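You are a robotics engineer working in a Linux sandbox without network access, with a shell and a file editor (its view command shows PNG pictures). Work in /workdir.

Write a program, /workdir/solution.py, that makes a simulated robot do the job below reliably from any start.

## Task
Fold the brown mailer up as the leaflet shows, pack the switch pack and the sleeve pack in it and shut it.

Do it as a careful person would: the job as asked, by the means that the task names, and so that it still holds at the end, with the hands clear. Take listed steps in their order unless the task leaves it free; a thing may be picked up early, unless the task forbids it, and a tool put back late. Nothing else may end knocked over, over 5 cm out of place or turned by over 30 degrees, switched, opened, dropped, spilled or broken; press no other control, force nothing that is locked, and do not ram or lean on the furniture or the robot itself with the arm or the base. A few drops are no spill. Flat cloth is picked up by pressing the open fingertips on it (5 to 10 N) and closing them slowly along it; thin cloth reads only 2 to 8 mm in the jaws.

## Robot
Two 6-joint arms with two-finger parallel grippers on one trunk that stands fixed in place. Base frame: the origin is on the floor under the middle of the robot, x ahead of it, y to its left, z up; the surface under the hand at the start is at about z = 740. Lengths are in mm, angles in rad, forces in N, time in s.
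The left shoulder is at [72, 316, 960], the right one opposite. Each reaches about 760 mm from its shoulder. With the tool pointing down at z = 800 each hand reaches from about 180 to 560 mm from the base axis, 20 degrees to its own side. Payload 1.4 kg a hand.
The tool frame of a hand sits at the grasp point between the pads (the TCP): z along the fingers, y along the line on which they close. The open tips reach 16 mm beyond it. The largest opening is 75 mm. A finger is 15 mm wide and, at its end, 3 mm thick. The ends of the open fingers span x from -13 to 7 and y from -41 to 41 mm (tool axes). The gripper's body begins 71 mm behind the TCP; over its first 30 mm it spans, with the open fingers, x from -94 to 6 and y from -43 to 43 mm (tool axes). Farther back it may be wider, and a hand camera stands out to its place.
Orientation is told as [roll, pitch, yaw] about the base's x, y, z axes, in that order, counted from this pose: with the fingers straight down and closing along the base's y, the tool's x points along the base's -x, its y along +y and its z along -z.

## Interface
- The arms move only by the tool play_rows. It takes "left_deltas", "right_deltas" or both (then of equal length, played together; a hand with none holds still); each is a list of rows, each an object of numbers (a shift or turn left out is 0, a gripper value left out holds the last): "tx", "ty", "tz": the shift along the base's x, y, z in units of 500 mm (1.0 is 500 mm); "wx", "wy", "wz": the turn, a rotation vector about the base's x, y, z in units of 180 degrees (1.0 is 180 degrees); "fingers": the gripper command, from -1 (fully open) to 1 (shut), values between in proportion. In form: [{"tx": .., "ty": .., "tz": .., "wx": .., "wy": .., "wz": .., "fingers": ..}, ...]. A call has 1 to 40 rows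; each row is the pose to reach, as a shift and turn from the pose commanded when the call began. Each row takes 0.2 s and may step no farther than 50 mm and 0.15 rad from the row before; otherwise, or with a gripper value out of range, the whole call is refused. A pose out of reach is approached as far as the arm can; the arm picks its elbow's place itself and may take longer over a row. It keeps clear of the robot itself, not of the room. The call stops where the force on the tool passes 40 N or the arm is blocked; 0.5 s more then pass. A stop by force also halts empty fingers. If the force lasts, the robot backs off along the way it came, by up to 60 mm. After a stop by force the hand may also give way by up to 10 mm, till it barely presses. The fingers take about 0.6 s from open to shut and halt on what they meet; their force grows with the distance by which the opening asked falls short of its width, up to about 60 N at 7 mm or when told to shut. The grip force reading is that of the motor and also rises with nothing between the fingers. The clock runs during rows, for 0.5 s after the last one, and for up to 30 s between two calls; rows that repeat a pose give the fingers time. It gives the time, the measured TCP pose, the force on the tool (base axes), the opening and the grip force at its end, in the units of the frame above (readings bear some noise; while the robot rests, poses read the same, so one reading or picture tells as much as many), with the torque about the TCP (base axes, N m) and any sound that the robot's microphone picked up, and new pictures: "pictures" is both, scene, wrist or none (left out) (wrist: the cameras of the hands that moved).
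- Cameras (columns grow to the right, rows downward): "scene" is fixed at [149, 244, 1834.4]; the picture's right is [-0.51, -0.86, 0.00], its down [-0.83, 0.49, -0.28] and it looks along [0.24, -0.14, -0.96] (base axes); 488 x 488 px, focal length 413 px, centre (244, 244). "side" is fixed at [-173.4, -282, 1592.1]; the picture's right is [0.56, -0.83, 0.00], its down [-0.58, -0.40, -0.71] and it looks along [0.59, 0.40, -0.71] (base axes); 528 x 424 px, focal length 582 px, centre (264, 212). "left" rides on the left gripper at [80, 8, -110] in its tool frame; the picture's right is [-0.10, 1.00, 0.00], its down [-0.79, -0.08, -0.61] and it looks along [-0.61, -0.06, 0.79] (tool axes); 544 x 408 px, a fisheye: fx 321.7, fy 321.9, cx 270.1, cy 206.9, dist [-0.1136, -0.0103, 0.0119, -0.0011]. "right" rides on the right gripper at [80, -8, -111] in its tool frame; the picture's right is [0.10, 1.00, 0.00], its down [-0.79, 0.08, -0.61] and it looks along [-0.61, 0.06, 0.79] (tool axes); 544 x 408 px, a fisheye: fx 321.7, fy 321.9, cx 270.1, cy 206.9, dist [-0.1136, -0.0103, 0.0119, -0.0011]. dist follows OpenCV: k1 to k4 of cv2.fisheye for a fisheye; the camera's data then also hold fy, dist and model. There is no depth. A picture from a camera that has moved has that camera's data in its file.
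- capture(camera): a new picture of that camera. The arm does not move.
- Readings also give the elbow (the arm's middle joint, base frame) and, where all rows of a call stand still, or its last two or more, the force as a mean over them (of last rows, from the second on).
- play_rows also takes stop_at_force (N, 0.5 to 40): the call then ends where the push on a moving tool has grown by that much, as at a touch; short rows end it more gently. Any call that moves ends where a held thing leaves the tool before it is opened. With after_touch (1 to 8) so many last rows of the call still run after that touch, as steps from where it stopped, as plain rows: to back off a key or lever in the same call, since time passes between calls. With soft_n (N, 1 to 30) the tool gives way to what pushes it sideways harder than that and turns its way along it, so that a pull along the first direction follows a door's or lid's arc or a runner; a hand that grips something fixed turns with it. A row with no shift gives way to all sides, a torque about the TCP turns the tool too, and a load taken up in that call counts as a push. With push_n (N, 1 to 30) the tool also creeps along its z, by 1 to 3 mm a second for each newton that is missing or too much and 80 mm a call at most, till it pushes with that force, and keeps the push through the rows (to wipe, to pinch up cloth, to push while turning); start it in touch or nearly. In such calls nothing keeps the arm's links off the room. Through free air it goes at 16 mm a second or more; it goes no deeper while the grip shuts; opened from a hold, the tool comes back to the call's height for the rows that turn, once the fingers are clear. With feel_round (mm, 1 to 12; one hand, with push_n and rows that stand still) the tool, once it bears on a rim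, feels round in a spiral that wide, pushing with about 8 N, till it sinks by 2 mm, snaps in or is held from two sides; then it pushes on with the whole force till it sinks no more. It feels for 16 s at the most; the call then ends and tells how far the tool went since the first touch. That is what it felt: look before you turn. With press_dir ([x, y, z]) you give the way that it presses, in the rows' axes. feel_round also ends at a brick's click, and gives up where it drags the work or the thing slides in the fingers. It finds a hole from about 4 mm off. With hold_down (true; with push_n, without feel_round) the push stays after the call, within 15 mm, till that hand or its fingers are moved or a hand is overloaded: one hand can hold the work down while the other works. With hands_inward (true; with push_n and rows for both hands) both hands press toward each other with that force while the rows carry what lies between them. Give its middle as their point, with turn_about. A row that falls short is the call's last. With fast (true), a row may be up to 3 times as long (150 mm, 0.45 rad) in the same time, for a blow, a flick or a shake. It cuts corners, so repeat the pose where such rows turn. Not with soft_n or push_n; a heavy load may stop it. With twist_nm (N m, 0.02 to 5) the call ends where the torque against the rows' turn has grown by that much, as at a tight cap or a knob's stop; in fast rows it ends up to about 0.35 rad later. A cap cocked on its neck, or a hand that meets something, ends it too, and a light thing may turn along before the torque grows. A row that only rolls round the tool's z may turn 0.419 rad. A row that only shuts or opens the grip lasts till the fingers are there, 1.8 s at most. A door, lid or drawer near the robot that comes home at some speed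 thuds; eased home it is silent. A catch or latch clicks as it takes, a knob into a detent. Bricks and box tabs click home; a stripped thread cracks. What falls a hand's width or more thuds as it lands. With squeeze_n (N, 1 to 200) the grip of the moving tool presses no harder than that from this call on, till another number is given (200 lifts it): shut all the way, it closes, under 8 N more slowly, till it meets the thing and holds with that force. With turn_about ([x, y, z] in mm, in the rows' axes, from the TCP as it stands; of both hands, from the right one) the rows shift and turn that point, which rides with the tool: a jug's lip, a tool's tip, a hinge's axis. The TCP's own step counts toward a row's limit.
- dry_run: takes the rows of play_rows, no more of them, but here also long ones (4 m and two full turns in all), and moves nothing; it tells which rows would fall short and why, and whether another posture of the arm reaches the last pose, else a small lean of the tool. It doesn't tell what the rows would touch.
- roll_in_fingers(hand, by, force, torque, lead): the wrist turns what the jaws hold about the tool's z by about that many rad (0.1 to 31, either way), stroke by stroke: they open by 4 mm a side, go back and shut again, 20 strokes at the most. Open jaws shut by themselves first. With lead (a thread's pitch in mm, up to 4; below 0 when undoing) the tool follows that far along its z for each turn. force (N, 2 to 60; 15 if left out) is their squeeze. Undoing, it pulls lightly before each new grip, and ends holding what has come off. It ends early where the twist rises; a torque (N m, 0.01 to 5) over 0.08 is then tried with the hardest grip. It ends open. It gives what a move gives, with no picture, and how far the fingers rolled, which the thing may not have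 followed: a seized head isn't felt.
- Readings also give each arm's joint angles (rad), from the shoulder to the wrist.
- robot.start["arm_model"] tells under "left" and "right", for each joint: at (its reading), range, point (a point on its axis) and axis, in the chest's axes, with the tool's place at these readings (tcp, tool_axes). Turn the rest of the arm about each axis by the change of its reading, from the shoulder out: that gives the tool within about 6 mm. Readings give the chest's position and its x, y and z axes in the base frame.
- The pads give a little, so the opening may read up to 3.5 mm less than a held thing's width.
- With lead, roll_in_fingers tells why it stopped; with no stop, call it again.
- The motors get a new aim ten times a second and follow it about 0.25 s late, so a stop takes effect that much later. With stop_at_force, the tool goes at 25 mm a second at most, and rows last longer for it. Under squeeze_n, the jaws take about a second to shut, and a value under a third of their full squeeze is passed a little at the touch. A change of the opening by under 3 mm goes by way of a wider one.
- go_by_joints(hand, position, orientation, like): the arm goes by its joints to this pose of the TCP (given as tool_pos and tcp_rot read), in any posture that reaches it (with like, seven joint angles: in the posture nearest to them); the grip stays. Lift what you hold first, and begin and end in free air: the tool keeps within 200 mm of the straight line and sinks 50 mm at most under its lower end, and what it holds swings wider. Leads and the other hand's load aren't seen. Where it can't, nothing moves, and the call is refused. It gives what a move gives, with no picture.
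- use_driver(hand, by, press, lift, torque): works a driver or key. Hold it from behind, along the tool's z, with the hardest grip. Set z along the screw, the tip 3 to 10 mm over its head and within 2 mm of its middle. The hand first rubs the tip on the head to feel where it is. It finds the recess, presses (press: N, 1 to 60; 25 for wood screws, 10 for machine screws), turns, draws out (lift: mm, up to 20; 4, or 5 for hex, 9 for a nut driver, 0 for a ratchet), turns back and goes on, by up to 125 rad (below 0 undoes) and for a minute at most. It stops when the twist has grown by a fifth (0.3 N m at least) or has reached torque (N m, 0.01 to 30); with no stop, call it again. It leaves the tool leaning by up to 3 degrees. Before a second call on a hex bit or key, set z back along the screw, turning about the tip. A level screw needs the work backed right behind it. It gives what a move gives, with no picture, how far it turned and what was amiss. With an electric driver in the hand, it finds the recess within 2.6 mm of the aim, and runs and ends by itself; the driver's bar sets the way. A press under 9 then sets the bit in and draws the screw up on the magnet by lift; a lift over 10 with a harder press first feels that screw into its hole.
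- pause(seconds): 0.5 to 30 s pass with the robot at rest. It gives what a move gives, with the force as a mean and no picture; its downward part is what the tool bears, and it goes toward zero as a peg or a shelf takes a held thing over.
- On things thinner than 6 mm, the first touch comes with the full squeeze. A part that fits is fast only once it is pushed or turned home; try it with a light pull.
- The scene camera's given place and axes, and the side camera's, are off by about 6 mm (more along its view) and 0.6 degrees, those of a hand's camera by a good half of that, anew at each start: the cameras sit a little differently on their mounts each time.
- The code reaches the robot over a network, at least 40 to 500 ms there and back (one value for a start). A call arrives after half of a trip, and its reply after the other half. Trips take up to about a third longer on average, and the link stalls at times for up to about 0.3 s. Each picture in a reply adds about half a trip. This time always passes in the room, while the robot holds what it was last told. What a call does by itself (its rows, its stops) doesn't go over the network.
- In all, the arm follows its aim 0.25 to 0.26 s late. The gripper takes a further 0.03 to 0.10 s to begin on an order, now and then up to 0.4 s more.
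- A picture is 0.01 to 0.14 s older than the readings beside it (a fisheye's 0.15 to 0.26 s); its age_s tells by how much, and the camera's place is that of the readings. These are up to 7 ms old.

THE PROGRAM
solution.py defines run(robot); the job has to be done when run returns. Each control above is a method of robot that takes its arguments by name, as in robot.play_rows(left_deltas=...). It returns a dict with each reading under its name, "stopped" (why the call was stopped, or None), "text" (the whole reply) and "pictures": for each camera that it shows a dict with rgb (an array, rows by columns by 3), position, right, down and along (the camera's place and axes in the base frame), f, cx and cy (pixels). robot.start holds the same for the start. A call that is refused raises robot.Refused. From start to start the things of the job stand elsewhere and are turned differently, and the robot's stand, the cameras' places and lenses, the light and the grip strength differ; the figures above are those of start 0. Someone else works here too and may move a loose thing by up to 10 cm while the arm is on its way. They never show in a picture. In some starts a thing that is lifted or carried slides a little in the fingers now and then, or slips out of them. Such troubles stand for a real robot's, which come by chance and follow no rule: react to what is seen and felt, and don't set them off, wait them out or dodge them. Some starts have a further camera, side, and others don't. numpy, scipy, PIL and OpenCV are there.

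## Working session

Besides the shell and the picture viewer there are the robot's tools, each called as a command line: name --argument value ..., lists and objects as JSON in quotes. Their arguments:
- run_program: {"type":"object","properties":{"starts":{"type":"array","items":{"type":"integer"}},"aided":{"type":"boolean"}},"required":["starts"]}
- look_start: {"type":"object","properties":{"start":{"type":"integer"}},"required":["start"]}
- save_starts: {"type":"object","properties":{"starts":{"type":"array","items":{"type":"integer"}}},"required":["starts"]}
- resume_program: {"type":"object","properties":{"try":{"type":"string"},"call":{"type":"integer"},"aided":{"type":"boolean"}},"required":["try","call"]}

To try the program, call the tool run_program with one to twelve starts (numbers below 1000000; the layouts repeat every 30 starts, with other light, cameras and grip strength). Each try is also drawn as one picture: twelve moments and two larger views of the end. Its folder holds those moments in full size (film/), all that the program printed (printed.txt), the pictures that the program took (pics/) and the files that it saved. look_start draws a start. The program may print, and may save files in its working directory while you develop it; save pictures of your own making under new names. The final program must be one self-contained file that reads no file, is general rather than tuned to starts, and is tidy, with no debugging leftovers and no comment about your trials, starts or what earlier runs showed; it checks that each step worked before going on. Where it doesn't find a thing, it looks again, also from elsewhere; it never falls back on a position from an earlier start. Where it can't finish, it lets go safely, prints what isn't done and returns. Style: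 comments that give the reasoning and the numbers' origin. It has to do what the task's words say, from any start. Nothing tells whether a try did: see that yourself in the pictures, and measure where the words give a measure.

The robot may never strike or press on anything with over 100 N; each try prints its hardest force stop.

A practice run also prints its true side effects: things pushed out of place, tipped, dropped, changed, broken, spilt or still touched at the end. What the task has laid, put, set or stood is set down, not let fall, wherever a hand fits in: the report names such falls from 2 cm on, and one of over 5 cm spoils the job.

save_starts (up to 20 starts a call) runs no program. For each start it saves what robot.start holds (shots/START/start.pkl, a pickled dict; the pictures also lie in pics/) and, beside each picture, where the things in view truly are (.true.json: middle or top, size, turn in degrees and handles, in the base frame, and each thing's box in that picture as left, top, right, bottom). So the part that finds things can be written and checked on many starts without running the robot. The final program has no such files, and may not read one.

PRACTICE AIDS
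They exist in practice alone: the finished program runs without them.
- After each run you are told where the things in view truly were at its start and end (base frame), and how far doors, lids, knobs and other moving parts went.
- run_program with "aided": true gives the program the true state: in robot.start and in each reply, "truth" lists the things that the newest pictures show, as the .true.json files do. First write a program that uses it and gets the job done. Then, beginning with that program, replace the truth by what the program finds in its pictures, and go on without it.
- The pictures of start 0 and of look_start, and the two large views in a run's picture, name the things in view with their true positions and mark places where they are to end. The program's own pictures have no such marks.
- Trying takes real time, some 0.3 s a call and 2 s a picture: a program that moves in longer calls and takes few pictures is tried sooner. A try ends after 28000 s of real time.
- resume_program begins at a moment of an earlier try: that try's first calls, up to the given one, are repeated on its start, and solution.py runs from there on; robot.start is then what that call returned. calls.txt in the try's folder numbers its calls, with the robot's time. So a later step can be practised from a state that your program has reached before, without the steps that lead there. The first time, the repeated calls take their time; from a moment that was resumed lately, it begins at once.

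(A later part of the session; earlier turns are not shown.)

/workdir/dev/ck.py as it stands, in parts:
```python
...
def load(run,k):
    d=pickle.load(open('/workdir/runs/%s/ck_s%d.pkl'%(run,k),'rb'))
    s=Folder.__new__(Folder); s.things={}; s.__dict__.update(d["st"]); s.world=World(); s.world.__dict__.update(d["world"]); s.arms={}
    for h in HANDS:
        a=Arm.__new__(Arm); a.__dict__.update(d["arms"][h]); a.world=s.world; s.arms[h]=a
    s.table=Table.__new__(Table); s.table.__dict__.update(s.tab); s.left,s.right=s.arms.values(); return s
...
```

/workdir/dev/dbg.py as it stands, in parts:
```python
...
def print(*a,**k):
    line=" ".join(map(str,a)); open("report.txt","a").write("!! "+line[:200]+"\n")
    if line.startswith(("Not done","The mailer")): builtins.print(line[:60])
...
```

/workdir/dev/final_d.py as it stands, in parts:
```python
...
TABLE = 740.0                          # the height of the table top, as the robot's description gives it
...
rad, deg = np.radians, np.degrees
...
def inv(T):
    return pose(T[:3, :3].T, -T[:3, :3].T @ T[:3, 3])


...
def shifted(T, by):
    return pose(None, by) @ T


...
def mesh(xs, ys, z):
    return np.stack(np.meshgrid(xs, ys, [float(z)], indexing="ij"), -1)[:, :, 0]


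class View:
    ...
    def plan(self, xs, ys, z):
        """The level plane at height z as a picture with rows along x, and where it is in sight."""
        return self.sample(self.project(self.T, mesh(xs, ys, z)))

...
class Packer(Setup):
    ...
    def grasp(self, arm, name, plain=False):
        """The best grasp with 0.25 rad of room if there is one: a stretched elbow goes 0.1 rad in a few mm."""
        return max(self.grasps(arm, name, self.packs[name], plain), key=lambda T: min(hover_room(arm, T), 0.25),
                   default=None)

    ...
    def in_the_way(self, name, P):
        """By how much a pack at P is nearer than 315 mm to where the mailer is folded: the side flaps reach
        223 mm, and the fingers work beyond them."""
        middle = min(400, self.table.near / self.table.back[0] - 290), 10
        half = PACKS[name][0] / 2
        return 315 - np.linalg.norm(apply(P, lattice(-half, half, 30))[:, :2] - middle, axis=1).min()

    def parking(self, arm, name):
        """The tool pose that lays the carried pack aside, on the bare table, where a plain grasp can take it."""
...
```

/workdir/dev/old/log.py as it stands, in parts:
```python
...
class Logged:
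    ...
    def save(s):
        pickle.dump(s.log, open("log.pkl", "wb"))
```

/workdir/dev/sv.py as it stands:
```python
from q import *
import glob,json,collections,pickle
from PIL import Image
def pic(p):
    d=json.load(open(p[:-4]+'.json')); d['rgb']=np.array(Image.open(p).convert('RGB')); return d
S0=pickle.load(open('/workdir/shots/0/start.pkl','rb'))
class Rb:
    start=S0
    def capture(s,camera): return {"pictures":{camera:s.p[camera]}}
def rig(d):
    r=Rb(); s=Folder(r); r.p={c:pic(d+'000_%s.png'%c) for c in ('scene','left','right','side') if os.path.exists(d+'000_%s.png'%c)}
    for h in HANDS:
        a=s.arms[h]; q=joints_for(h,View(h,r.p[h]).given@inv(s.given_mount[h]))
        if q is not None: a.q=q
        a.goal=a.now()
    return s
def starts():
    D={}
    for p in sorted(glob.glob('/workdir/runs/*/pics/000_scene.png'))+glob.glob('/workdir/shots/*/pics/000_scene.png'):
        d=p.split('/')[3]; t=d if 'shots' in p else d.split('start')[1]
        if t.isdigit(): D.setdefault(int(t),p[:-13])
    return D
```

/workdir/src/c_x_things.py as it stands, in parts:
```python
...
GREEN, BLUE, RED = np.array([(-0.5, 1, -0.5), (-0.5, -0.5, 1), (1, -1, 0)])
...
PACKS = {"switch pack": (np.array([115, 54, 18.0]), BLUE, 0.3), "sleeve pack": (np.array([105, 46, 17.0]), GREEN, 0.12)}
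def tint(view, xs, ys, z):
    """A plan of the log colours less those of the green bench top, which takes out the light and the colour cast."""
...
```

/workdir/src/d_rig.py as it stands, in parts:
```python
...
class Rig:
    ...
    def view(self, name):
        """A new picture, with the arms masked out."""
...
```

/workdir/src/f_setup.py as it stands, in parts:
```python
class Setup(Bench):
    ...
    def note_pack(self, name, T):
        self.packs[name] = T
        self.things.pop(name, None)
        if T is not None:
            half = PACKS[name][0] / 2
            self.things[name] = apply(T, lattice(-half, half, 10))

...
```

```bash
cd /workdir; grep -h -B1 -A14 '"scrap tray"' shots/*/pics/000_right.true.json | head -24 | tr -d '\n ' ; echo; cd dev; cat q.py | head -5; python3 - <<'E'
from sv import *
D=starts(); ims=[]
for k in sorted(D)[30:]:
    s=rig(D[k]); v=s.view("right")
    xs,ys=np.arange(100,800,5.0),np.arange(-700,-200,5.0)
    light,seen=tint(v,xs,ys,TABLE+20); light=cv2.blur(light,(3,3))
    col,_=v.plan(xs,ys,TABLE+20); col=(col*(0.3+0.7*seen[...,None])).astype(np.uint8)
    m=ndimage.binary_opening(light@RED>0.52,np.ones((5,5))); 
    if m.sum()==0 and len(ims)%3: continue
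    col[m&~ndimage.binary_erosion(m)]=(0,255,255)
    im=np.ascontiguousarray(col[::-1,::-1]); cv2.putText(im,str(k),(2,12),0,0.4,(255,255,0)); ims.append(im)
    if len(ims)==72: break
while len(ims)%12: ims.append(0*ims[0])
Image.fromarray(np.vstack([np.hstack(ims[i:i+12]) for i in range(0,len(ims),12)])).save('a.png')
E
```

```text
{"time_s":0.0,"things":[{"name":"brownmailer","centre":[401.0,179.0,742.0],"size":[186.0,113.0,3.0],"yaw":-28.0,"tilt":0,"foot_top_z":[740.0,743.0],"box":[527,145,582,251]},{"name":"switchpack","centre":[436.0,-243.0,749.0],"size":[115.0,54.0,18.0],"yaw":123.0,"tilt":0,"foot_top_z":[740.0,758.0],"box":[342,156,437,221]},{"name":"brownmailerinside","top":[403.0,182.0,743.0],"size":[142.0,86.0],"yaw":-28.0},{"name":"sleevepack","centre":[453.0,497.0,748.0],"size":[105.0,46.0,17.0],"yaw":-148.0,"tilt":0,"foot_top_z":[740.0,757.0]},{"name":"scraptray","centre":[405.0,-490.0,754.0],"size":[110.0,360.0,28.0],"yaw":-90.0,"tilt":0,"foot_top_z":[740.0,768.0],"box":[109,-6,244,268]},{"name":"rustyswitch","centre":[310.0,-600.0,744.0],"size":[24.0,19.0,8.0],"yaw":-85.0,"tilt":0,"foot_top_z":[740.0,748.0],"box":[95,67,120,89]},{"name":"switchlead","centre":[455.0,-587.0,742.0],"corners":[[593.0,-584.0,741.0],[593.0,-584.0,741.0],[318.0,-594.0,744.0],[318.0,-594.0,744.0]],"top_z":744.0,"box":[100,79,150,212]},{"name":"brownmailerleftlidwing","centre":[389.0,381.0,742.0],"handles":[[375.0,401.0,742.0]],"moves":"turns","axis":[0.46,0.89,0.0],"pivot":[408.0,368.0,742.0],"now":-0.0,"shut_open":[90.0,0.0]},{"name":"brownmailerleftinnerwall","centre":[232.0,267.0,742.0],"handles":[[212.0,278.0,742.0]],"moves":"turns","axis":[0.46,0.89,0.0],"pivot":[258.0,253.0,742.0],"now":-0.0,"shut_open":[90.0,0.0]},{"name":"brownmailerleftbackear","centre":[339.0,308.0,742.0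],"handles":[[320.0,314.0,742.0]],"moves":"turns","axis":[0.46,0.89,0.0],"pivot":[362.0,298.0,742.0],"now":-0.0,"shut_open":[90.0,0.0]},{"name":"brightswitch","centre":[450.0,-625.0,744.0],"size":[24.0,19.0,8.0],"yaw":-96.0,"tilt":0,"foot_top_z":[740.0,748.0],"box":[98,163,116,181]},{"name":"brownmailerleftwalltop","centre":[261.0,252.0,742.0],"moves":"turns","axis":[0.46,0.89,0.0],"pivot":[264.0,250.0,742.0],"now":-0.0,"shut_open":[90.0,0.0]},{"name":"brownmailerleftouterwall","centre":[291.0,236.0,742.0],"moves":"turns","axis":[0.46,0.89,0.0],"pivot":[319.0,222.0,742.0],"now":-0.0,"shut_open":[90.0,0.0],"box":[578,158,583,178]},{"name":"brownmailerlid","centre":[481.0,332.0,742.0],"moves":"turns","axis":[0.89,-0.46,0.0],"pivot":[456.0,283.0,742.0],"now":0.0,"shut_open":[90.0,0.0],"box":[546,212,584,272]},{"name":"brownmailertuckflap","centre":[519.0,404.0,741.0],"handles":[[528.0,421.0,741.0]],"moves":"turns","axis":[0.89,-0.46,0.0],"pivot":[506.0,380.0,741.0],"now":0.0,"shut_open":[90.0,0.0],"box":[554,234,583,273]},{"name":"brownmailerbackwall","centre":[442.0,256.0,742.0],"moves":"turns","axis":[0.89,-0.46,0.0],"pivot":[427.0,229.0,742.0],"now":-0.0,"shut_open":[90.0,0.0],"box":[541,192,583,259]}]}--{"time_s":0.0,"things":[{"name":"brownmailer","centre":[538.0,83.0,742.0],"size":[186.0,113.0,3.0],"yaw":60.0,"tilt":0,"foot_top_z":[740.0,743.0],"box":[472,207,532,276]},{"name":"switchpack","centre":[524.0,-172.0,749.0],"size":[115.0,54.0,18.0],"yaw":-156.0,"tilt":0,"foot_top_z":[740.0,758.0],"box":[401,207,438,267]},{"name":"brownmailerinside","top":[535.0,85.0,743.0],"size":[142.0,86.0],"yaw":60.0},{"name":"sleevepack","centre":[467.0,415.0,748.0],"size":[105.0,46.0,17.0],"yaw":-149.0,"tilt":0,"foot_top_z":[740.0,757.0],"box":[564,206,581,241]},{"name":"rustyswitch","centre":[410.0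,-550.0,744.0],"size":[24.0,19.0,8.0],"yaw":-85.0,"tilt":0,"foot_top_z":[740.0,748.0],"box":[154,151,177,168]},{"name":"scraptray","centre":[505.0,-440.0,754.0],"size":[110.0,360.0,28.0],"yaw":-90.0,"tilt":0,"foot_top_z":[740.0,768.0],"box":[202,94,310,305]},{"name":"switchlead","centre":[555.0,-537.0,742.0],"corners":[[693.0,-534.0,741.0],[693.0,-534.0,741.0],[418.0,-544.0,744.0],[418.0,-544.0,744.0]],"top_z":744.0,"box":[171,166,199,291]},{"name":"brightswitch","centre":[550.0,-575.0,744.0],"size":[24.0,19.0,8.0],"yaw":-96.0,"tilt":0,"foot_top_z":[740.0,748.0]},{"name":"brownmailertuckflap","centre":[319.0,212.0,741.0],"handles":[[303.0,221.0,741.0]],"moves":"turns","axis":[0.51,0.86,0.0],"pivot":[342.0,198.0,741.0],"now":0.0,"shut_open":[90.0,0.0],"box":[558,137,579,194]},{"name":"brownmailerrightlidwing","centre":[442.0,261.0,742.0],"handles":[[443.0,285.0,742.0]],"moves":"turns","axis":[0.86,-0.51,0.0],"pivot":[432.0,240.0,742.0],"now":-0.0,"shut_open":[90.0,0.0],"box":[545,195,567,224]},{"name":"brownmailerleftinnerwall","centre":[442.0,-82.0,742.0],"handles":[[431.0,-101.0,742.0]],"moves":"turns","axis":[-0.86,0.51,0.0],"pivot":[457.0,-56.0,742.0],"now":-0.0,"shut_open":[90.0,0.0],"box":[449,169,504,230]}]}--{"time_s":0.0,"things":[{"name":"brownmailer","centre":[363.0,-32.0,742.0],"size":[186.0,113.0,3.0],"yaw":-120.0,"tilt":0,"foot_top_z":[740.0,743.0],"box":[468,125,535,228]},{"name":"switchpack","centre":[531.0,-328.0,749.0],"size":[115.0,54.0,18.0],"yaw":23.0,"tilt":0,"foot_top_z":[740.0,758.0],"box":[327,218,344,274]},{"name":"brownmailerinside","top":[366.0,-34.0,743.0],"size":[142.0,86.0],"yaw":-120.0},{"name":"sleevepack","centre":[558.0,260.0,748.0],"size":[105.0,46.0,17.0],"yaw":81.0,"tilt":0,"foot_top_z":[740.0,757.0],"box":[519,247,545,274]},{"name":"brownmailerleftfrontear","centre":[347.0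,110.0,742.0],"handles":[[361.0,125.0,742.0]],"moves":"turns","axis":[0.86,-0.51,0.0],"pivot":[333.0,90.0,742.0],"now":-0.0,"shut_open":[90.0,0.0],"box":[535,172,551,203]},{"name":"brownmailerfrontwall","centre":[288.0,12.0,742.0],"moves":"turns","axis":[0.51,0.86,0.0],"pivot":[314.0,-3.0,742.0],"now":-0.0,"shut_open":[90.0,0.0],"box":[507,108,550,192]},{"name":"brownmailerleftouterwall","centre":[426.0,75.0,742.0],"moves":"turns","axis":[0.86,-0.51,0.0],"pivot":[410.0,48.0,742.0],"now":0.0,"shut_open":[90.0,0.0],"box":[503,191,540,239]},{"name":"brownmailerleftwalltop","centre":[443.0,104.0,742.0],"moves":"turns","axis":[0.86,-0.51,0.0],"pivot":[441.0,101.0,742.0],"now":-0.0,"shut_open":[90.0,0.0],"box":[511,208,539,239]},{"name":"brownmailerleftinnerwall","centre":[460.0,133.0,742.0],"handles":[[471.0,152.0,742.0]],"moves":"turns","axis":[0.86,-0.51,0.0],"pivot":[445.0,107.0,742.0],"now":-0.0,"shut_open":[90.0,0.0],"box":[511,209,542,249]},{"name":"brownmailerleftbackear","centre":[495.0,24.0,742.0],"handles":[[502.0,42.0,742.0]],"moves":"turns","axis":[0.86,-0.51,0.0],"pivot":[484.0,1.0,742.0],"now":-0.0,"shut_open":[90.0,0.0],"box":[486,227,508,249]},{"name":"brownmailerbackwall","centre":[438.0,-76.0,742.0],"moves":"turns","axis":[-0.51,-0.86,0.0],"pivot":[412.0,-61.0,742.0],"now":-0.0,"shut_open":[90.0,0.0],"box":[449,176,503,246]},{"name":"brownmailerrightfrontear","centre":[231.0,-88.0,742.0],"handles":[[224.0,-107.0,742.0]],"moves":"turns","axis":[-0.86,0.51,0.0],"pivot":[242.0,-65.0,742.0],"now":-0.0,"shut_open":[90.0,0.0],"box":[498,95,532,141]},{"name":"brownmailerrightouterwall","centre":[300.0,-139.0,742.0],"moves":"turns","axis":[-0.86,0.51,0.0],"pivot":[316.0,-113.0,742.0],"now":-0.0,"shut_open":[90.0,0.0],"box":[449,96,516,181]},{"name":"rustyswitch","centre":[360.0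,-650.0,744.0],"size":[24.0,19.0,8.0],"yaw":-85.0,"tilt":0,"foot_top_z":[740.0,748.0],"box":[139,125,159,141]},{"name":"scraptray","centre":[455.0,-540.0,754.0],"size":[110.0,360.0,28.0],"yaw":-90.0,"tilt":0,"foot_top_z":[740.0,768.0],"box":[175,72,273,285]},{"name":"brownmailerrightwalltop","centre":[283.0,-168.0,742.0],"moves":"turns","axis":[-0.86,0.51,0.0],"pivot":[285.0,-165.0,742.0],"now":-0.0,"shut_open":[90.0,0.0],"box":[450,97,504,161]}]}--{"time_s":0.0,"things":[{"name":"brownmailer","centre":[418.0,-23.0,741.0],"size":[186.0,113.0,3.0],"yaw":-71.0,"tilt":0,"foot_top_z":[740.0,743.0],"box":[501,167,566,237]},{"name":"switchpack","centre":[401.0,-322.0,749.0],"size":[115.0,54.0,18.0],"yaw":151.0,"tilt":0,"foot_top_z":[740.0,758.0],"box":[393,122,480,215]},{"name":"brownmailerinside","top":[422.0,-22.0,743.0],"size":[142.0,86.0],"yaw":-71.0},{"name":"sleevepack","centre":[480.0,284.0,748.0],"size":[105.0,46.0,17.0],"yaw":-64.0,"tilt":0,"foot_top_z":[740.0,757.0],"box":[558,224,581,252]},{"name":"rustyswitch","centre":[410.0,-700.0,744.0],"size":[24.0,19.0,8.0],"yaw":-85.0,"tilt":0,"foot_top_z":[740.0,748.0],"box":[128,130,150,150]},{"name":"scraptray","centre":[505.0,-590.0,754.0],"size":[110.0,360.0,28.0],"yaw":-90.0,"tilt":0,"foot_top_z":[740.0,768.0],"box":[172,70,285,304]},{"name":"switchlead","centre":[555.0,-687.0,742.0],"corners":[[693.0,-684.0,741.0],[693.0,-684.0,741.0],[418.0,-694.0,744.0],[418.0,-694.0,744.0]],"top_z":744.0,"box":[141,148,158,207]},{"name":"brightswitch","centre":[550.0,-725.0,744.0],"size":[24.0,19.0,8.0],"yaw":-96.0,"tilt":0,"foot_top_z":[740.0,748.0],"box":[128,216,142,228]},{"name":"brownmailerleftinnerwall","centre":[357.0,158.0,741.0],"handles":[[350.0,179.0,741.0]],"moves":"turns","axis":[0.95,0.32,0.0],"pivot":[367.0,129.0,741.0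],"now":0.0,"shut_open":[90.0,0.0],"box":[563,170,584,215]},{"name":"brownmailerrightinnerwall","centre":[479.0,-205.0,741.0],"handles":[[486.0,-226.0,741.0]],"moves":"turns","axis":[-0.95,-0.32,0.0],"pivot":[469.0,-176.0,741.0],"now":0.0,"shut_open":[90.0,0.0],"box":[451,192,491,247]},{"name":"brownmailerleftwalltop","centre":[368.0,126.0,741.0],"moves":"turns","axis":[0.95,0.32,0.0],"pivot":[369.0,123.0,741.0],"now":0.0,"shut_open":[90.0,0.0],"box":[562,173,577,215]},{"name":"brownmailerrightfrontear","centre":[373.0,-160.0,741.0],"handles":[[383.0,-177.0,741.0]],"moves":"turns","axis":[-0.95,-0.32,0.0],"pivot":[363.0,-137.0,741.0],"now":-0.0,"shut_open":[90.0,0.0],"box":[497,152,528,192]}]}--{"time_s":0.0,"things":[{"name":"brownmailer","centre":[545.0,37.0,742.0],"size":[186.0,113.0,3.0],"yaw":54.0,"tilt":0,"foot_top_z":[740.0,743.0],"box":[463,216,523,286]},{"name":"switchpack","centre":[554.0,-392.0,749.0],"size":[115.0,54.0,18.0],"yaw":-56.0,"tilt":0,"foot_top_z":[740.0,758.0],"box":[263,237,338,287]},{"name":"brownmailerinside","top":[542.0,39.0,743.0],"size":[142.0,86.0],"yaw":54.0},{"name":"sleevepack","centre":[435.0,346.0,748.0],"size":[105.0,46.0,17.0],"yaw":82.0,"tilt":0,"foot_top_z":[740.0,757.0],"box":[560,207,579,231]},{"name":"brownmailertuckflap","centre":[340.0,186.0,741.0],"handles":[[324.0,197.0,741.0]],"moves":"turns","axis":[0.59,0.81,0.0],"pivot":[361.0,170.0,741.0],"now":0.0,"shut_open":[90.0,0.0],"box":[554,152,571,207]},{"name":"brownmailerleftlidwing","centre":[344.0,54.0,742.0],"handles":[[322.0,43.0,742.0]],"moves":"turns","axis":[-0.81,0.59,0.0],"pivot":[359.0,71.0,742.0],"now":-0.0,"shut_open":[90.0,0.0],"box":[524,152,555,200]},{"name":"brownmailerlid","centre":[406.0,138.0,742.0],"moves":"turns","axis":[0.59,0.81,0.0],"pivot":[450.0,106.0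,742.0],"now":0.0,"shut_open":[90.0,0.0],"box":[525,159,560,237]},{"name":"brownmailerrightlidwing","centre":[466.0,223.0,742.0],"handles":[[470.0,247.0,742.0]],"moves":"turns","axis":[0.81,-0.59,0.0],"pivot":[455.0,203.0,742.0],"now":-0.0,"shut_open":[90.0,0.0],"box":[537,209,559,237]},{"name":"brownmailerbackwall","centre":[475.0,88.0,742.0],"moves":"turns","axis":[0.59,0.81,0.0],"pivot":[500.0,70.0,742.0],"now":-0.0,"shut_open":[90.0,0.0],"box":[506,196,537,256]},{"name":"brownmailerleftbackear","centre":[409.0,-6.0,742.0],"handles":[[400.0,-24.0,742.0]],"moves":"turns","axis":[-0.81,0.59,0.0],"pivot":[422.0,15.0,742.0],"now":-0.0,"shut_open":[90.0,0.0],"box":[503,187,526,216]},{"name":"scraptray","centre":[505.0,-590.0,754.0],"size":[110.0,360.0,28.0],"yaw":-90.0,"tilt":0,"foot_top_z":[740.0,768.0],"box":[110,112,217,312]},{"name":"rustyswitch","centre":[410.0,-700.0,744.0],"size":[24.0,19.0,8.0],"yaw":-85.0,"tilt":0,"foot_top_z":[740.0,748.0],"box":[85,169,104,185]},{"name":"brownmailerrightbackear","centre":[543.0,180.0,742.0],"handles":[[558.0,193.0,742.0]],"moves":"turns","axis":[0.81,-0.59,0.0],"pivot":[527.0,161.0,742.0],"now":-0.0,"shut_open":[90.0,0.0],"box":[520,238,536,260]},{"name":"brownmailerleftouterwall","centre":[473.0,-64.0,742.0],"moves":"turns","axis":[-0.81,0.59,0.0],"pivot":[491.0,-39.0,742.0],"now":-0.0,"shut_open":[90.0,0.0],"box":[455,197,507,253]},{"name":"brownmailerleftwalltop","centre":[453.0,-91.0,742.0],"moves":"turns","axis":[-0.81,0.59,0.0],"pivot":[455.0,-88.0,742.0],"now":-0.0,"shut_open":[90.0,0.0],"box":[457,198,499,237]},{"name":"brownmailerleftinnerwall","centre":[433.0,-118.0,742.0],"handles":[[420.0,-136.0,742.0]],"moves":"turns","axis":[-0.81,0.59,0.0],"pivot":[451.0,-94.0,742.0],"now":-0.0,"shut_open":[90.0,0.0],"box":[445,177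,498,237]}]}--{"time_s":0.0,"things":[{"name":"brownmailer","centre":[412.0,-38.0,742.0],"size":[186.0,113.0,3.0],"yaw":-31.0,"tilt":0,"foot_top_z":[740.0,743.0],"box":[437,128,521,241]},{"name":"switchpack","centre":[489.0,-235.0,749.0],"size":[115.0,54.0,18.0],"yaw":-5.0,"tilt":0,"foot_top_z":[740.0,758.0],"box":[381,199,420,240]},{"name":"brownmailerinside","top":[414.0,-35.0,743.0],"size":[142.0,86.0],"yaw":-31.0},{"name":"sleevepack","centre":[613.0,317.0,748.0],"size":[105.0,46.0,17.0],"yaw":130.0,"tilt":0,"foot_top_z":[740.0,757.0],"box":[516,241,542,274]},{"name":"rustyswitch","centre":[410.0,-650.0,744.0],"size":[24.0,19.0,8.0],"yaw":-85.0,"tilt":0,"foot_top_z":[740.0,748.0],"box":[107,179,125,195]},{"name":"scraptray","centre":[505.0,-540.0,754.0],"size":[110.0,360.0,28.0],"yaw":-90.0,"tilt":0,"foot_top_z":[740.0,768.0],"box":[138,124,236,316]},{"name":"brownmailerleftlidwing","centre":[412.0,164.0,742.0],"handles":[[400.0,185.0,742.0]],"moves":"turns","axis":[0.52,0.85,0.0],"pivot":[430.0,150.0,742.0],"now":0.0,"shut_open":[90.0,0.0],"box":[524,184,542,212]},{"name":"switchlead","centre":[555.0,-637.0,742.0],"corners":[[693.0,-634.0,741.0],[693.0,-634.0,741.0],[418.0,-644.0,744.0],[418.0,-644.0,744.0]],"top_z":744.0},{"name":"brownmailerrightfrontear","centre":[465.0,-171.0,742.0],"handles":[[484.0,-178.0,742.0]],"moves":"turns","axis":[-0.52,-0.85,0.0],"pivot":[443.0,-160.0,742.0],"now":-0.0,"shut_open":[90.0,0.0],"box":[411,199,443,235]},{"name":"brownmailerfrontwall","centre":[367.0,-112.0,742.0],"moves":"turns","axis":[-0.85,0.52,0.0],"pivot":[382.0,-87.0,742.0],"now":-0.0,"shut_open":[90.0,0.0],"box":[418,103,507,215]},{"name":"brightswitch","centre":[550.0,-675.0,744.0],"size":[24.0,19.0,8.0],"yaw":-96.0,"tilt":0,"foot_top_z":[740.0,748.0]},{"name":"brownmailerleftbackear","centre":[358.0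,94.0,742.0],"handles":[[339.0,101.0,742.0]],"moves":"turns","axis":[0.52,0.85,0.0],"pivot":[381.0,83.0,742.0],"now":-0.0,"shut_open":[90.0,0.0],"box":[518,155,537,190]}]}--{"time_s":0.0,"things":[{"name":"brownmailer","centre":[490.0,-59.0,741.0],"size":[186.0,113.0,3.0],"yaw":-108.0,"tilt":0,"foot_top_z":[740.0,743.0],"box":[413,173,492,244]},{"name":"switchpack","centre":[483.0,-373.0,749.0],"size":[115.0,54.0,18.0],"yaw":-85.0,"tilt":0,"foot_top_z":[740.0,758.0],"box":[272,195,338,234]},{"name":"brownmailerinside","top":[494.0,-61.0,743.0],"size":[142.0,86.0],"yaw":-108.0},{"name":"sleevepack","centre":[468.0,338.0,748.0],"size":[105.0,46.0,17.0],"yaw":-67.0,"tilt":0,"foot_top_z":[740.0,757.0],"box":[532,189,555,218]},{"name":"brownmailerleftfrontear","centre":[445.0,77.0,741.0],"handles":[[455.0,94.0,741.0]],"moves":"turns","axis":[0.95,-0.32,0.0],"pivot":[435.0,54.0,741.0],"now":-0.0,"shut_open":[90.0,0.0],"box":[492,179,510,206]},{"name":"brownmailerfrontwall","centre":[408.0,-32.0,741.0],"moves":"turns","axis":[0.32,0.95,0.0],"pivot":[436.0,-41.0,741.0],"now":0.0,"shut_open":[90.0,0.0],"box":[445,146,506,202]},{"name":"brownmailerleftouterwall","centre":[529.0,58.0,741.0],"moves":"turns","axis":[0.95,-0.32,0.0],"pivot":[519.0,29.0,741.0],"now":-0.0,"shut_open":[90.0,0.0],"box":[466,201,503,246]},{"name":"brownmailerleftwalltop","centre":[540.0,90.0,741.0],"moves":"turns","axis":[0.95,-0.32,0.0],"pivot":[539.0,87.0,741.0],"now":0.0,"shut_open":[90.0,0.0],"box":[478,210,503,243]},{"name":"brownmailerleftinnerwall","centre":[550.0,122.0,741.0],"handles":[[557.0,143.0,741.0]],"moves":"turns","axis":[0.95,-0.32,0.0],"pivot":[541.0,93.0,741.0],"now":0.0,"shut_open":[90.0,0.0],"box":[479,210,511,248]},{"name":"brownmailerrightfrontear","centre":[372.0,-141.0,741.0],"handles":[[370.0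,-161.0,741.0]],"moves":"turns","axis":[-0.95,0.32,0.0],"pivot":[378.0,-117.0,741.0],"now":-0.0,"shut_open":[90.0,0.0],"box":[429,141,465,176]},{"name":"brownmailerrightinnerwall","centre":[429.0,-241.0,741.0],"handles":[[422.0,-262.0,741.0]],"moves":"turns","axis":[-0.95,0.32,0.0],"pivot":[439.0,-212.0,741.0],"now":0.0,"shut_open":[90.0,0.0],"box":[364,152,422,214]},{"name":"rustyswitch","centre":[460.0,-700.0,744.0],"size":[24.0,19.0,8.0],"yaw":-85.0,"tilt":0,"foot_top_z":[740.0,748.0],"box":[100,198,116,211]},{"name":"brownmailerleftbackear","centre":[607.0,22.0,741.0],"handles":[[610.0,42.0,741.0]],"moves":"turns","axis":[0.95,-0.32,0.0],"pivot":[602.0,-2.0,741.0],"now":0.0,"shut_open":[90.0,0.0],"box":[450,239,474,260]},{"name":"brownmailerrightwalltop","centre":[440.0,-209.0,741.0],"moves":"turns","axis":[-0.95,0.32,0.0],"pivot":[441.0,-206.0,741.0],"now":0.0,"shut_open":[90.0,0.0],"box":[389,162,424,215]},{"name":"scraptray","centre":[555.0,-590.0,754.0],"size":[110.0,360.0,28.0],"yaw":-90.0,"tilt":0,"foot_top_z":[740.0,768.0],"box":[124,152,217,317]},{"name":"brownmailerbackwall","centre":[572.0,-87.0,741.0],"moves":"turns","axis":[-0.32,-0.95,0.0],"pivot":[543.0,-77.0,741.0],"now":-0.0,"shut_open":[90.0,0.0],"box":[398,222,464,264]}]}--{"time_s":0.0,"things":[{"name":"brownmailer","centre":[432.0,86.0,741.0],"size":[186.0,113.0,3.0],"yaw":-97.0,"tilt":0,"foot_top_z":[740.0,743.0],"box":[512,140,570,215]},{"name":"switchpack","centre":[485.0,-244.0,749.0],"size":[115.0,54.0,18.0],"yaw":-151.0,"tilt":0,"foot_top_z":[740.0,758.0],"box":[403,145,447,228]},{"name":"brownmailerinside","top":[436.0,85.0,743.0],"size":[142.0,86.0],"yaw":-97.0},{"name":"sleevepack","centre":[484.0,394.0,748.0],"size":[105.0,46.0,17.0],"yaw":137.0,"tilt":0,"foot_top_z":[740.0,757.0],"box":[567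,199,584,232]},{"name":"scraptray","centre":[505.0,-540.0,754.0],"size":[110.0,360.0,28.0],"yaw":-90.0,"tilt":0,"foot_top_z":[740.0,768.0],"box":[139,32,263,286]},{"name":"rustyswitch","centre":[410.0,-650.0,744.0],"size":[24.0,19.0,8.0],"yaw":-85.0,"tilt":0,"foot_top_z":[740.0,748.0],"box":[106,101,131,122]},{"name":"switchlead","centre":[555.0,-637.0,742.0],"corners":[[693.0,-634.0,741.0],[693.0,-634.0,741.0],[418.0,-644.0,744.0],[418.0,-644.0,744.0]],"top_z":744.0,"box":[117,116,150,216]},{"name":"brightswitch","centre":[550.0,-675.0,744.0],"size":[24.0,19.0,8.0],"yaw":-96.0,"tilt":0,"foot_top_z":[740.0,748.0],"box":[110,194,127,210]},{"name":"brownmailerleftinnerwall","centre":[455.0,276.0,741.0],"handles":[[458.0,298.0,741.0]],"moves":"turns","axis":[0.99,-0.12,0.0],"pivot":[452.0,246.0,741.0],"now":0.0,"shut_open":[90.0,0.0],"box":[557,179,580,220]},{"name":"brownmailerleftfrontear","centre":[361.0,210.0,741.0],"handles":[[367.0,229.0,741.0]],"moves":"turns","axis":[0.99,-0.12,0.0],"pivot":[356.0,186.0,741.0],"now":-0.0,"shut_open":[90.0,0.0],"box":[567,150,582,181]},{"name":"brownmailerleftwalltop","centre":[451.0,243.0,741.0],"moves":"turns","axis":[0.99,-0.12,0.0],"pivot":[451.0,239.0,741.0],"now":0.0,"shut_open":[90.0,0.0],"box":[556,179,576,217]},{"name":"brownmailerrightinnerwall","centre":[409.0,-104.0,741.0],"handles":[[406.0,-126.0,741.0]],"moves":"turns","axis":[-0.99,0.12,0.0],"pivot":[412.0,-74.0,741.0],"now":0.0,"shut_open":[90.0,0.0],"box":[475,117,531,191]},{"name":"partsbin","centre":[100.0,870.0,728.0],"size":[150.0,235.0,125.0],"yaw":0.0,"tilt":0,"foot_top_z":[665.0,790.0],"handles":[[100.0,755.0,730.0]]},{"name":"switchlead","centre":[696.0,-677.0,742.0],"corners":[[833.0,-675.0,741.0],[833.0,-675.0,741.0],[559.0,-671.0,744.0],[559.0,-671.0,744.0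]],"top_z":744.0},{"name":"brownmailerleftouterwall","centre":[447.0,209.0,741.0],"moves":"turns","axis":[0.99,-0.12,0.0],"pivot":[443.0,178.0,741.0],"now":-0.0,"shut_open":[90.0,0.0],"box":[548,169,576,218]}]}--{"time_s":0.0,"things":[{"name":"brownmailer","centre":[462.0,-12.0,742.0],"size":[186.0,113.0,3.0],"yaw":-2.0,"tilt":0,"foot_top_z":[740.0,743.0],"box":[453,168,526,255]},{"name":"switchpack","centre":[407.0,-201.0,749.0],"size":[115.0,54.0,18.0],"yaw":161.0,"tilt":0,"foot_top_z":[740.0,758.0],"box":[395,141,467,220]},{"name":"brownmailerinside","top":[462.0,-8.0,743.0],"size":[142.0,86.0],"yaw":-2.0},{"name":"sleevepack","centre":[545.0,431.0,748.0],"size":[105.0,46.0,17.0],"yaw":41.0,"tilt":0,"foot_top_z":[740.0,757.0],"box":[550,231,565,261]},{"name":"rustyswitch","centre":[410.0,-600.0,744.0],"size":[24.0,19.0,8.0],"yaw":-85.0,"tilt":0,"foot_top_z":[740.0,748.0],"box":[144,153,164,168]},{"name":"scraptray","centre":[505.0,-490.0,754.0],"size":[110.0,360.0,28.0],"yaw":-90.0,"tilt":0,"foot_top_z":[740.0,768.0],"box":[185,101,281,300]},{"name":"switchlead","centre":[555.0,-587.0,742.0],"corners":[[693.0,-584.0,741.0],[693.0,-584.0,741.0],[418.0,-594.0,744.0],[418.0,-594.0,744.0]],"top_z":744.0,"box":[158,167,169,199]},{"name":"brownmailertuckflap","centre":[472.0,242.0,742.0],"handles":[[473.0,261.0,741.0]],"moves":"turns","axis":[1.0,-0.04,0.0],"pivot":[471.0,215.0,742.0],"now":0.0,"shut_open":[90.0,0.0],"box":[527,198,559,248]},{"name":"brightswitch","centre":[550.0,-625.0,744.0],"size":[24.0,19.0,8.0],"yaw":-96.0,"tilt":0,"foot_top_z":[740.0,748.0]},{"name":"brownmailerleftfrontear","centre":[344.0,-93.0,742.0],"handles":[[325.0,-88.0,742.0]],"moves":"turns","axis":[0.04,1.0,0.0],"pivot":[369.0,-96.0,742.0],"now":-0.0,"shut_open":[90.0,0.0],"box":[472,138,507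,175]},{"name":"brownmailerleftlidwing","centre":[364.0,165.0,742.0],"handles":[[343.0,177.0,742.0]],"moves":"turns","axis":[0.04,1.0,0.0],"pivot":[387.0,162.0,742.0],"now":-0.0,"shut_open":[90.0,0.0],"box":[537,172,560,198]}]}--{"time_s":0.0,"things":[{"name":"brownmailer","centre":[421.0,47.0,741.0],"size":[186.0,113.0,3.0],"yaw":-69.0,"tilt":0,"foot_top_z":[740.0,743.0],"box":[464,170,534,245]},{"name":"switchpack","centre":[523.0,-206.0,749.0],"size":[115.0,54.0,18.0],"yaw":-146.0,"tilt":0,"foot_top_z":[740.0,758.0]},{"name":"brownmailerinside","top":[425.0,48.0,743.0],"size":[142.0,86.0],"yaw":-69.0},{"name":"sleevepack","centre":[354.0,451.0,748.0],"size":[105.0,46.0,17.0],"yaw":163.0,"tilt":0,"foot_top_z":[740.0,757.0],"box":[565,186,583,225]},{"name":"brownmailerleftinnerwall","centre":[351.0,225.0,741.0],"handles":[[343.0,245.0,741.0]],"moves":"turns","axis":[0.93,0.36,0.0],"pivot":[362.0,197.0,741.0],"now":0.0,"shut_open":[90.0,0.0],"box":[538,168,561,215]},{"name":"brownmailerleftwalltop","centre":[363.0,194.0,741.0],"moves":"turns","axis":[0.93,0.36,0.0],"pivot":[365.0,190.0,741.0],"now":0.0,"shut_open":[90.0,0.0],"box":[537,173,550,215]},{"name":"brownmailerleftouterwall","centre":[376.0,162.0,741.0],"moves":"turns","axis":[0.93,0.36,0.0],"pivot":[387.0,133.0,741.0],"now":-0.0,"shut_open":[90.0,0.0],"box":[522,169,549,223]},{"name":"brownmailerleftbackear","centre":[459.0,185.0,741.0],"handles":[[448.0,202.0,741.0]],"moves":"turns","axis":[0.93,0.36,0.0],"pivot":[470.0,162.0,741.0],"now":0.0,"shut_open":[90.0,0.0],"box":[516,219,534,243]},{"name":"brownmailerleftfrontear","centre":[299.0,122.0,741.0],"handles":[[296.0,142.0,741.0]],"moves":"turns","axis":[0.93,0.36,0.0],"pivot":[306.0,98.0,741.0],"now":-0.0,"shut_open":[90.0,0.0],"box":[531,148,550,180]},{"name":"brownmailerleftlidwing","centre":[544.0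,207.0,741.0],"handles":[[547.0,231.0,741.0]],"moves":"turns","axis":[0.93,0.36,0.0],"pivot":[550.0,185.0,741.0],"now":0.0,"shut_open":[90.0,0.0],"box":[503,243,522,274]},{"name":"scraptray","centre":[455.0,-490.0,754.0],"size":[110.0,360.0,28.0],"yaw":-90.0,"tilt":0,"foot_top_z":[740.0,768.0],"box":[147,49,256,294]},{"name":"rustyswitch","centre":[360.0,-600.0,744.0],"size":[24.0,19.0,8.0],"yaw":-85.0,"tilt":0,"foot_top_z":[740.0,748.0],"box":[109,111,132,130]},{"name":"brownmailerbackwall","centre":[502.0,78.0,741.0],"moves":"turns","axis":[0.36,-0.93,0.0],"pivot":[473.0,67.0,741.0],"now":-0.0,"shut_open":[90.0,0.0],"box":[460,223,523,265]},{"name":"brownmailerfrontwall","centre":[340.0,15.0,741.0],"moves":"turns","axis":[-0.36,0.93,0.0],"pivot":[368.0,26.0,741.0],"now":0.0,"shut_open":[90.0,0.0],"box":[471,137,541,198]},{"name":"brownmailerlid","centre":[581.0,110.0,741.0],"moves":"turns","axis":[0.36,-0.93,0.0],"pivot":[530.0,89.0,741.0],"now":-0.0,"shut_open":[90.0,0.0],"box":[456,244,514,294]},{"name":"switchlead","centre":[505.0,-587.0,742.0],"corners":[[643.0,-584.0,741.0],[643.0,-584.0,741.0],[368.0,-594.0,744.0],[368.0,-594.0,744.0]],"top_z":744.0,"box":[120,126,141,199]}]}--{"time_s":0.0,"things":[{"name":"brownmailer","centre":[381.0,109.0,742.0],"size":[186.0,113.0,3.0],"yaw":-104.0,"tilt":0,"foot_top_z":[740.0,743.0],"box":[500,156,558,242]},{"name":"switchpack","centre":[457.0,-226.0,749.0],"size":[115.0,54.0,18.0],"yaw":153.0,"tilt":0,"foot_top_z":[740.0,758.0],"box":[378,178,432,234]},{"name":"brownmailerinside","top":[385.0,108.0,743.0],"size":[142.0,86.0],"yaw":-104.0},{"name":"sleevepack","centre":[547.0,391.0,748.0],"size":[105.0,46.0,17.0],"yaw":-72.0,"tilt":0,"foot_top_z":[740.0,757.0],"box":[534,255,561,281]},{"name":"scraptray","centre":[455.0,-490.0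,754.0],"size":[110.0,360.0,28.0],"yaw":-90.0,"tilt":0,"foot_top_z":[740.0,768.0],"box":[150,49,261,294]},{"name":"rustyswitch","centre":[360.0,-600.0,744.0],"size":[24.0,19.0,8.0],"yaw":-85.0,"tilt":0,"foot_top_z":[740.0,748.0],"box":[113,111,136,130]},{"name":"switchlead","centre":[505.0,-587.0,742.0],"corners":[[643.0,-584.0,741.0],[643.0,-584.0,741.0],[368.0,-594.0,744.0],[368.0,-594.0,744.0]],"top_z":744.0,"box":[125,126,147,210]},{"name":"brightswitch","centre":[500.0,-625.0,744.0],"size":[24.0,19.0,8.0],"yaw":-96.0,"tilt":0,"foot_top_z":[740.0,748.0],"box":[112,198,127,213]},{"name":"brownmailerleftinnerwall","centre":[426.0,294.0,742.0],"handles":[[432.0,316.0,742.0]],"moves":"turns","axis":[0.97,-0.24,0.0],"pivot":[419.0,265.0,742.0],"now":-0.0,"shut_open":[90.0,0.0],"box":[542,211,568,250]},{"name":"brownmailerleftfrontear","centre":[325.0,241.0,742.0],"handles":[[334.0,259.0,742.0]],"moves":"turns","axis":[0.97,-0.24,0.0],"pivot":[317.0,217.0,742.0],"now":-0.0,"shut_open":[90.0,0.0],"box":[558,177,572,205]},{"name":"brownmailerleftwalltop","centre":[419.0,262.0,742.0],"moves":"turns","axis":[0.97,-0.24,0.0],"pivot":[418.0,259.0,742.0],"now":-0.0,"shut_open":[90.0,0.0],"box":[542,209,564,244]},{"name":"brownmailerrightinnerwall","centre":[336.0,-77.0,742.0],"handles":[[330.0,-98.0,742.0]],"moves":"turns","axis":[-0.97,0.24,0.0],"pivot":[343.0,-48.0,742.0],"now":-0.0,"shut_open":[90.0,0.0],"box":[461,122,520,199]},{"name":"brownmailerleftouterwall","centre":[410.0,229.0,742.0],"moves":"turns","axis":[0.97,-0.24,0.0],"pivot":[403.0,199.0,742.0],"now":-0.0,"shut_open":[90.0,0.0],"box":[534,199,564,246]},{"name":"brownmailerrightwalltop","centre":[343.0,-45.0,742.0],"moves":"turns","axis":[-0.97,0.24,0.0],"pivot":[344.0,-41.0,742.0],"now":-0.0,"shut_open":[90.0,0.0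],"box":[482,140,521,200]}]}--{"time_s":0.0,"things":[{"name":"brownmailer","centre":[339.0,155.0,742.0],"size":[186.0,113.0,3.0],"yaw":155.0,"tilt":0,"foot_top_z":[740.0,743.0],"box":[505,119,568,231]},{"name":"switchpack","centre":[345.0,-269.0,749.0],"size":[115.0,54.0,18.0],"yaw":38.0,"tilt":0,"foot_top_z":[740.0,758.0],"box":[329,83,408,192]},{"name":"brownmailerinside","top":[338.0,152.0,743.0],"size":[142.0,86.0],"yaw":155.0},{"name":"sleevepack","centre":[466.0,333.0,748.0],"size":[105.0,46.0,17.0],"yaw":-130.0,"tilt":0,"foot_top_z":[740.0,757.0],"box":[540,222,556,259]},{"name":"brownmailerrightfrontear","centre":[271.0,281.0,742.0],"handles":[[251.0,286.0,742.0]],"moves":"turns","axis":[0.42,0.91,0.0],"pivot":[294.0,273.0,742.0],"now":0.0,"shut_open":[90.0,0.0],"box":[564,153,578,186]},{"name":"brownmailerfrontwall","centre":[376.0,234.0,742.0],"moves":"turns","axis":[0.91,-0.42,0.0],"pivot":[363.0,207.0,742.0],"now":-0.0,"shut_open":[90.0,0.0],"box":[524,162,569,241]},{"name":"brownmailerrightouterwall","centre":[227.0,207.0,742.0],"moves":"turns","axis":[0.42,0.91,0.0],"pivot":[255.0,194.0,742.0],"now":-0.0,"shut_open":[90.0,0.0],"box":[552,109,579,174]},{"name":"brownmailerrightwalltop","centre":[196.0,221.0,742.0],"moves":"turns","axis":[0.42,0.91,0.0],"pivot":[199.0,220.0,742.0],"now":-0.0,"shut_open":[90.0,0.0],"box":[568,118,578,152]},{"name":"brownmailerrightinnerwall","centre":[166.0,235.0,742.0],"handles":[[146.0,245.0,742.0]],"moves":"turns","axis":[0.42,0.91,0.0],"pivot":[193.0,223.0,742.0],"now":-0.0,"shut_open":[90.0,0.0],"box":[567,109,580,151]},{"name":"brownmailerrightbackear","centre":[199.0,126.0,742.0],"handles":[[183.0,137.0,742.0]],"moves":"turns","axis":[0.42,0.91,0.0],"pivot":[221.0,113.0,742.0],"now":-0.0,"shut_open":[90.0,0.0],"box":[546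,99,570,146]},{"name":"brownmailerbackwall","centre":[303.0,76.0,742.0],"moves":"turns","axis":[-0.91,0.42,0.0],"pivot":[316.0,104.0,742.0],"now":-0.1,"shut_open":[90.0,0.0],"box":[492,95,563,206]},{"name":"brownmailerleftfrontear","centre":[480.0,185.0,742.0],"handles":[[496.0,174.0,742.0]],"moves":"turns","axis":[-0.42,-0.91,0.0],"pivot":[458.0,198.0,742.0],"now":-0.0,"shut_open":[90.0,0.0],"box":[512,230,531,253]},{"name":"scraptray","centre":[405.0,-590.0,754.0],"size":[110.0,360.0,28.0],"yaw":-90.0,"tilt":0,"foot_top_z":[740.0,768.0],"box":[28,-5,171,263]},{"name":"brownmailerleftouterwall","centre":[452.0,104.0,742.0],"moves":"turns","axis":[-0.42,-0.91,0.0],"pivot":[424.0,116.0,742.0],"now":-0.0,"shut_open":[90.0,0.0],"box":[491,207,526,253]},{"name":"brownmailerleftwalltop","centre":[483.0,90.0,742.0],"moves":"turns","axis":[-0.42,-0.91,0.0],"pivot":[480.0,91.0,742.0],"now":-0.0,"shut_open":[90.0,0.0],"box":[490,230,509,254]},{"name":"brownmailerrightlidwing","centre":[172.0,42.0,742.0],"handles":[[148.0,40.0,742.0]],"moves":"turns","axis":[0.42,0.91,0.0],"pivot":[194.0,34.0,742.0],"now":-0.0,"shut_open":[90.0,0.0],"box":[528,70,561,128]}]}
< truncated lines 2-3 >
...]="1"
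for _f in sorted(glob.glob('/workdir/src/*.py')): exec(open(_f).read())
from scipy.spatial import ConvexHull
np.set_printoptions(precision=2,suppress=True,linewidth=200)
```

View /workdir/dev/a.png

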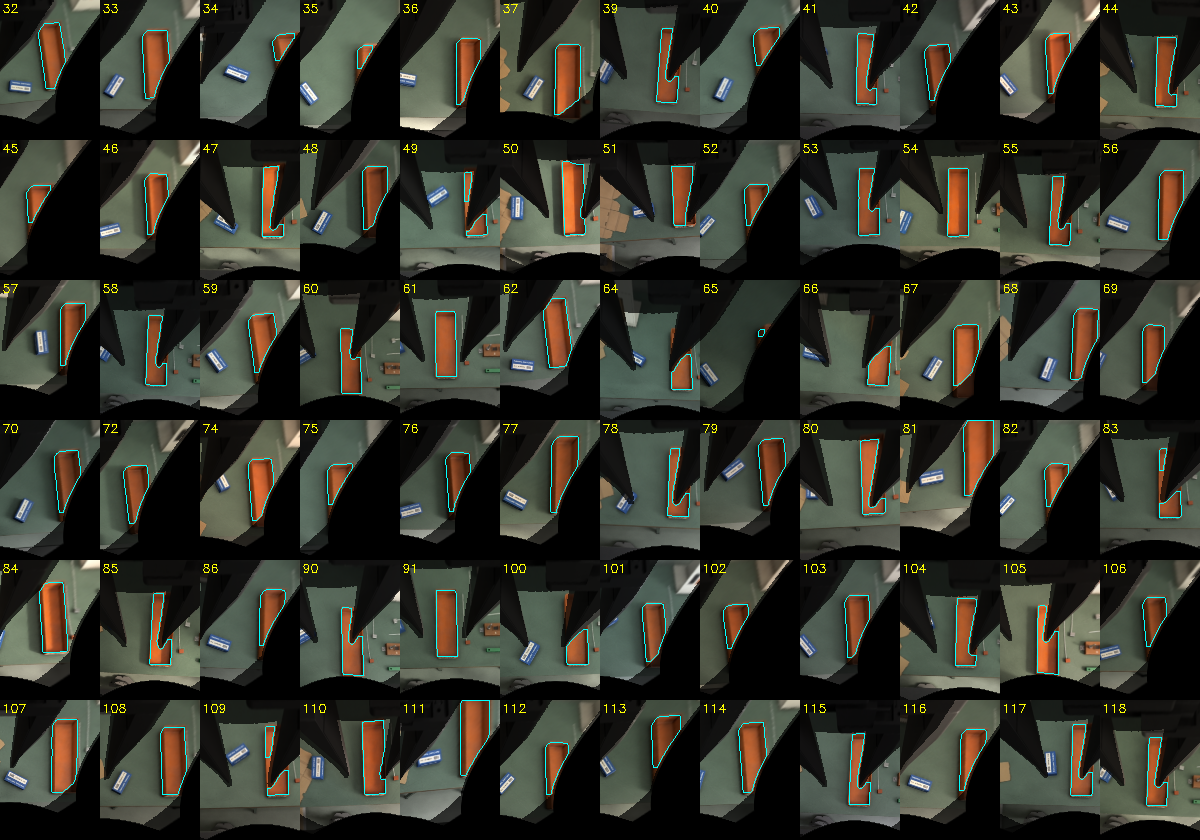

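```bash
cd /workdir; grep -n "tray\|unseen" src/*.py | cut -c1-150; cat dev/ck.py | head -30
```

```text
src/c_world.py:239:                # Card is redder than grey by about 0.3, and less red than the orange tray by about 0.6.
src/c_x_things.py:38:    # Grey is redder than the bench by about 0.15, card by 0.33 and the orange tray by 0.7.
src/c_x_things.py:82:    """What a picture from above shows of the table: its front edge, the leaflet, the tray and the bare top."""
src/c_x_things.py:100:        self.unseen = places[~seen][::7]
src/c_x_things.py:101:        # A strip across the table has 43 cells. It needs a lead of 4, so that stray ones don't bridge what is hidden.
src/c_x_things.py:108:        # The tray is 360 mm long and 28 mm high. Either of its ends may be out of sight.
src/c_x_things.py:109:        tray = biggest(light @ RED > 0.52, 5)
src/c_x_things.py:110:        if tray.any():
src/c_x_things.py:111:            first, last = self.xs[tray.any(1)][[0, -1]]
src/c_x_things.py:112:            tray = np.outer(tray.any(1) | (last - 360 < self.xs) & (self.xs < first + 360), tray.any(0))
src/c_x_things.py:113:        self.tray = places[::2, ::2][tray[::2, ::2]] + 28 * Z
src/f_setup.py:18:        self.things = {"leaflet": self.table.leaflet, "tray": self.table.tray}
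src/g_packs.py:112:        unseen = cKDTree(np.r_[[(0, 0, 0)], table.unseen])
src/g_packs.py:115:            return (4 * max(0, self.in_the_way(name, P) + 35) + 2 * max(0, 70 - unseen.query(P[:3, 3])[0])
from q import *
import pickle
def load(run,k):
    d=pickle.load(open('/workdir/runs/%s/ck_s%d.pkl'%(run,k),'rb'))
    s=Folder.__new__(Folder); s.things={}; s.__dict__.update(d["st"]); s.world=World(); s.world.__dict__.update(d["world"]); s.arms={}
    for h in HANDS:
        a=Arm.__new__(Arm); a.__dict__.update(d["arms"][h]); a.world=s.world; s.arms[h]=a
    s.table=Table.__new__(Table); s.table.__dict__.update(s.tab); s.left,s.right=s.arms.values(); return s
def gap(T,op,pts):
    E=hand_planes(op); p=apply(inv(T),pts); d=(E[...,:3]@p.T+E[...,3:]).max(1).min(1); return "%s%d=%.0f"%(PART[d.argmin()],d.argmin()%5,d.min())
```

```bash
cd /workdir/dev; cat > tray.py <<'E'
from ck import *
import json,time
R={}
for f in sorted(glob.glob('/workdir/runs/*/ck_s3.pkl'),key=lambda f:int(f.split('/')[3].split('_')[0])):
    r=f.split('/')[3]; R[int(r.split('start')[1].split('_')[0])%30]=r
def true_tray(k):
    for f in glob.glob('/workdir/shots/%d/pics/*.true.json'%k):
        for t in json.load(open(f))['things']:
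            if 'tray' in t['name']: return t['centre']
for k in sorted(R):
    c=true_tray(k)
    if c is None or c[1]<-500: print(k,c,end='; '); continue
    out=[]
    for mode in (0,1):
        s=load(R[k],3); n="switch pack"; arm=s.right
        if mode==0: had=len(s.things['tray'])
        else: s.things['tray']=mesh(np.arange(c[0]-185,c[0]+186,10),np.arange(c[1]-60,c[1]+61,10),768).reshape(-1,3)
        P=s.packs[n]
        if P is None: out.append('unseen'); continue
        plain=s.grasp(arm,n,True) is not None
        if plain and s.in_the_way(n,P)<0: out.append('stays'); continue
        T=s.grasp(arm,n)
        if T is None: out.append('NOGRASP'); continue
        s.note_pack(n,None); arm.load=inv(T)@P,PACKS[n][0]/2; arm.goal=shifted(T,25*Z); t=time.time()
        Q=s.parking(arm,n)@arm.load[0]
        out.append("%s yaw%d way%d %.0fs"%(Q[:2,3].round(),deg(np.arctan2(Q[1,0],Q[0,0])),s.in_the_way(n,Q),time.time()-t))
    print('\n',k,R[k],c[:2],'edge',s.table.edge,had,out,end=' ')
E
python3 tray.py 2>&1 | cut -c1-260
```

```text
 0 103_start150 [405.0, -490.0] edge 180.0 399 ['[ 440. -370.] yaw180 way-41 0s', '[ 440. -370.] yaw180 way-41 0s'] 
 1 127_start181 [505.0, -440.0] edge 285.0 432 ['[ 545. -310.] yaw-160 way-8 0s', '[ 545. -295.] yaw-160 way5 0s'] 2 None; 3 None; 4 None; 5 [405.0, -590.0, 754.0]; 6 None; 7 None; 8 None; 9 None; 10 None; 11 None; 12 None; 13 None; 14 [455.0, -540.0, 754.0]; 
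 24 127_start204 [505.0, -490.0] edge 270.0 495 ['[ 480. -370.] yaw180 way-38 0s', '[ 480. -370.] yaw180 way-38 0s'] 
 25 127_start205 [455.0, -490.0] edge 225.0 310 ['[ 510. -355.] yaw-160 way-38 0s', '[ 510. -355.] yaw-160 way-38 0s'] 26 None; 27 None; 
 28 127_start208 [455.0, -490.0] edge 225.0 444 ['[ 460. -370.] yaw180 way-38 0s', '[ 460. -370.] yaw180 way-38 0s'] 29 None; 
```

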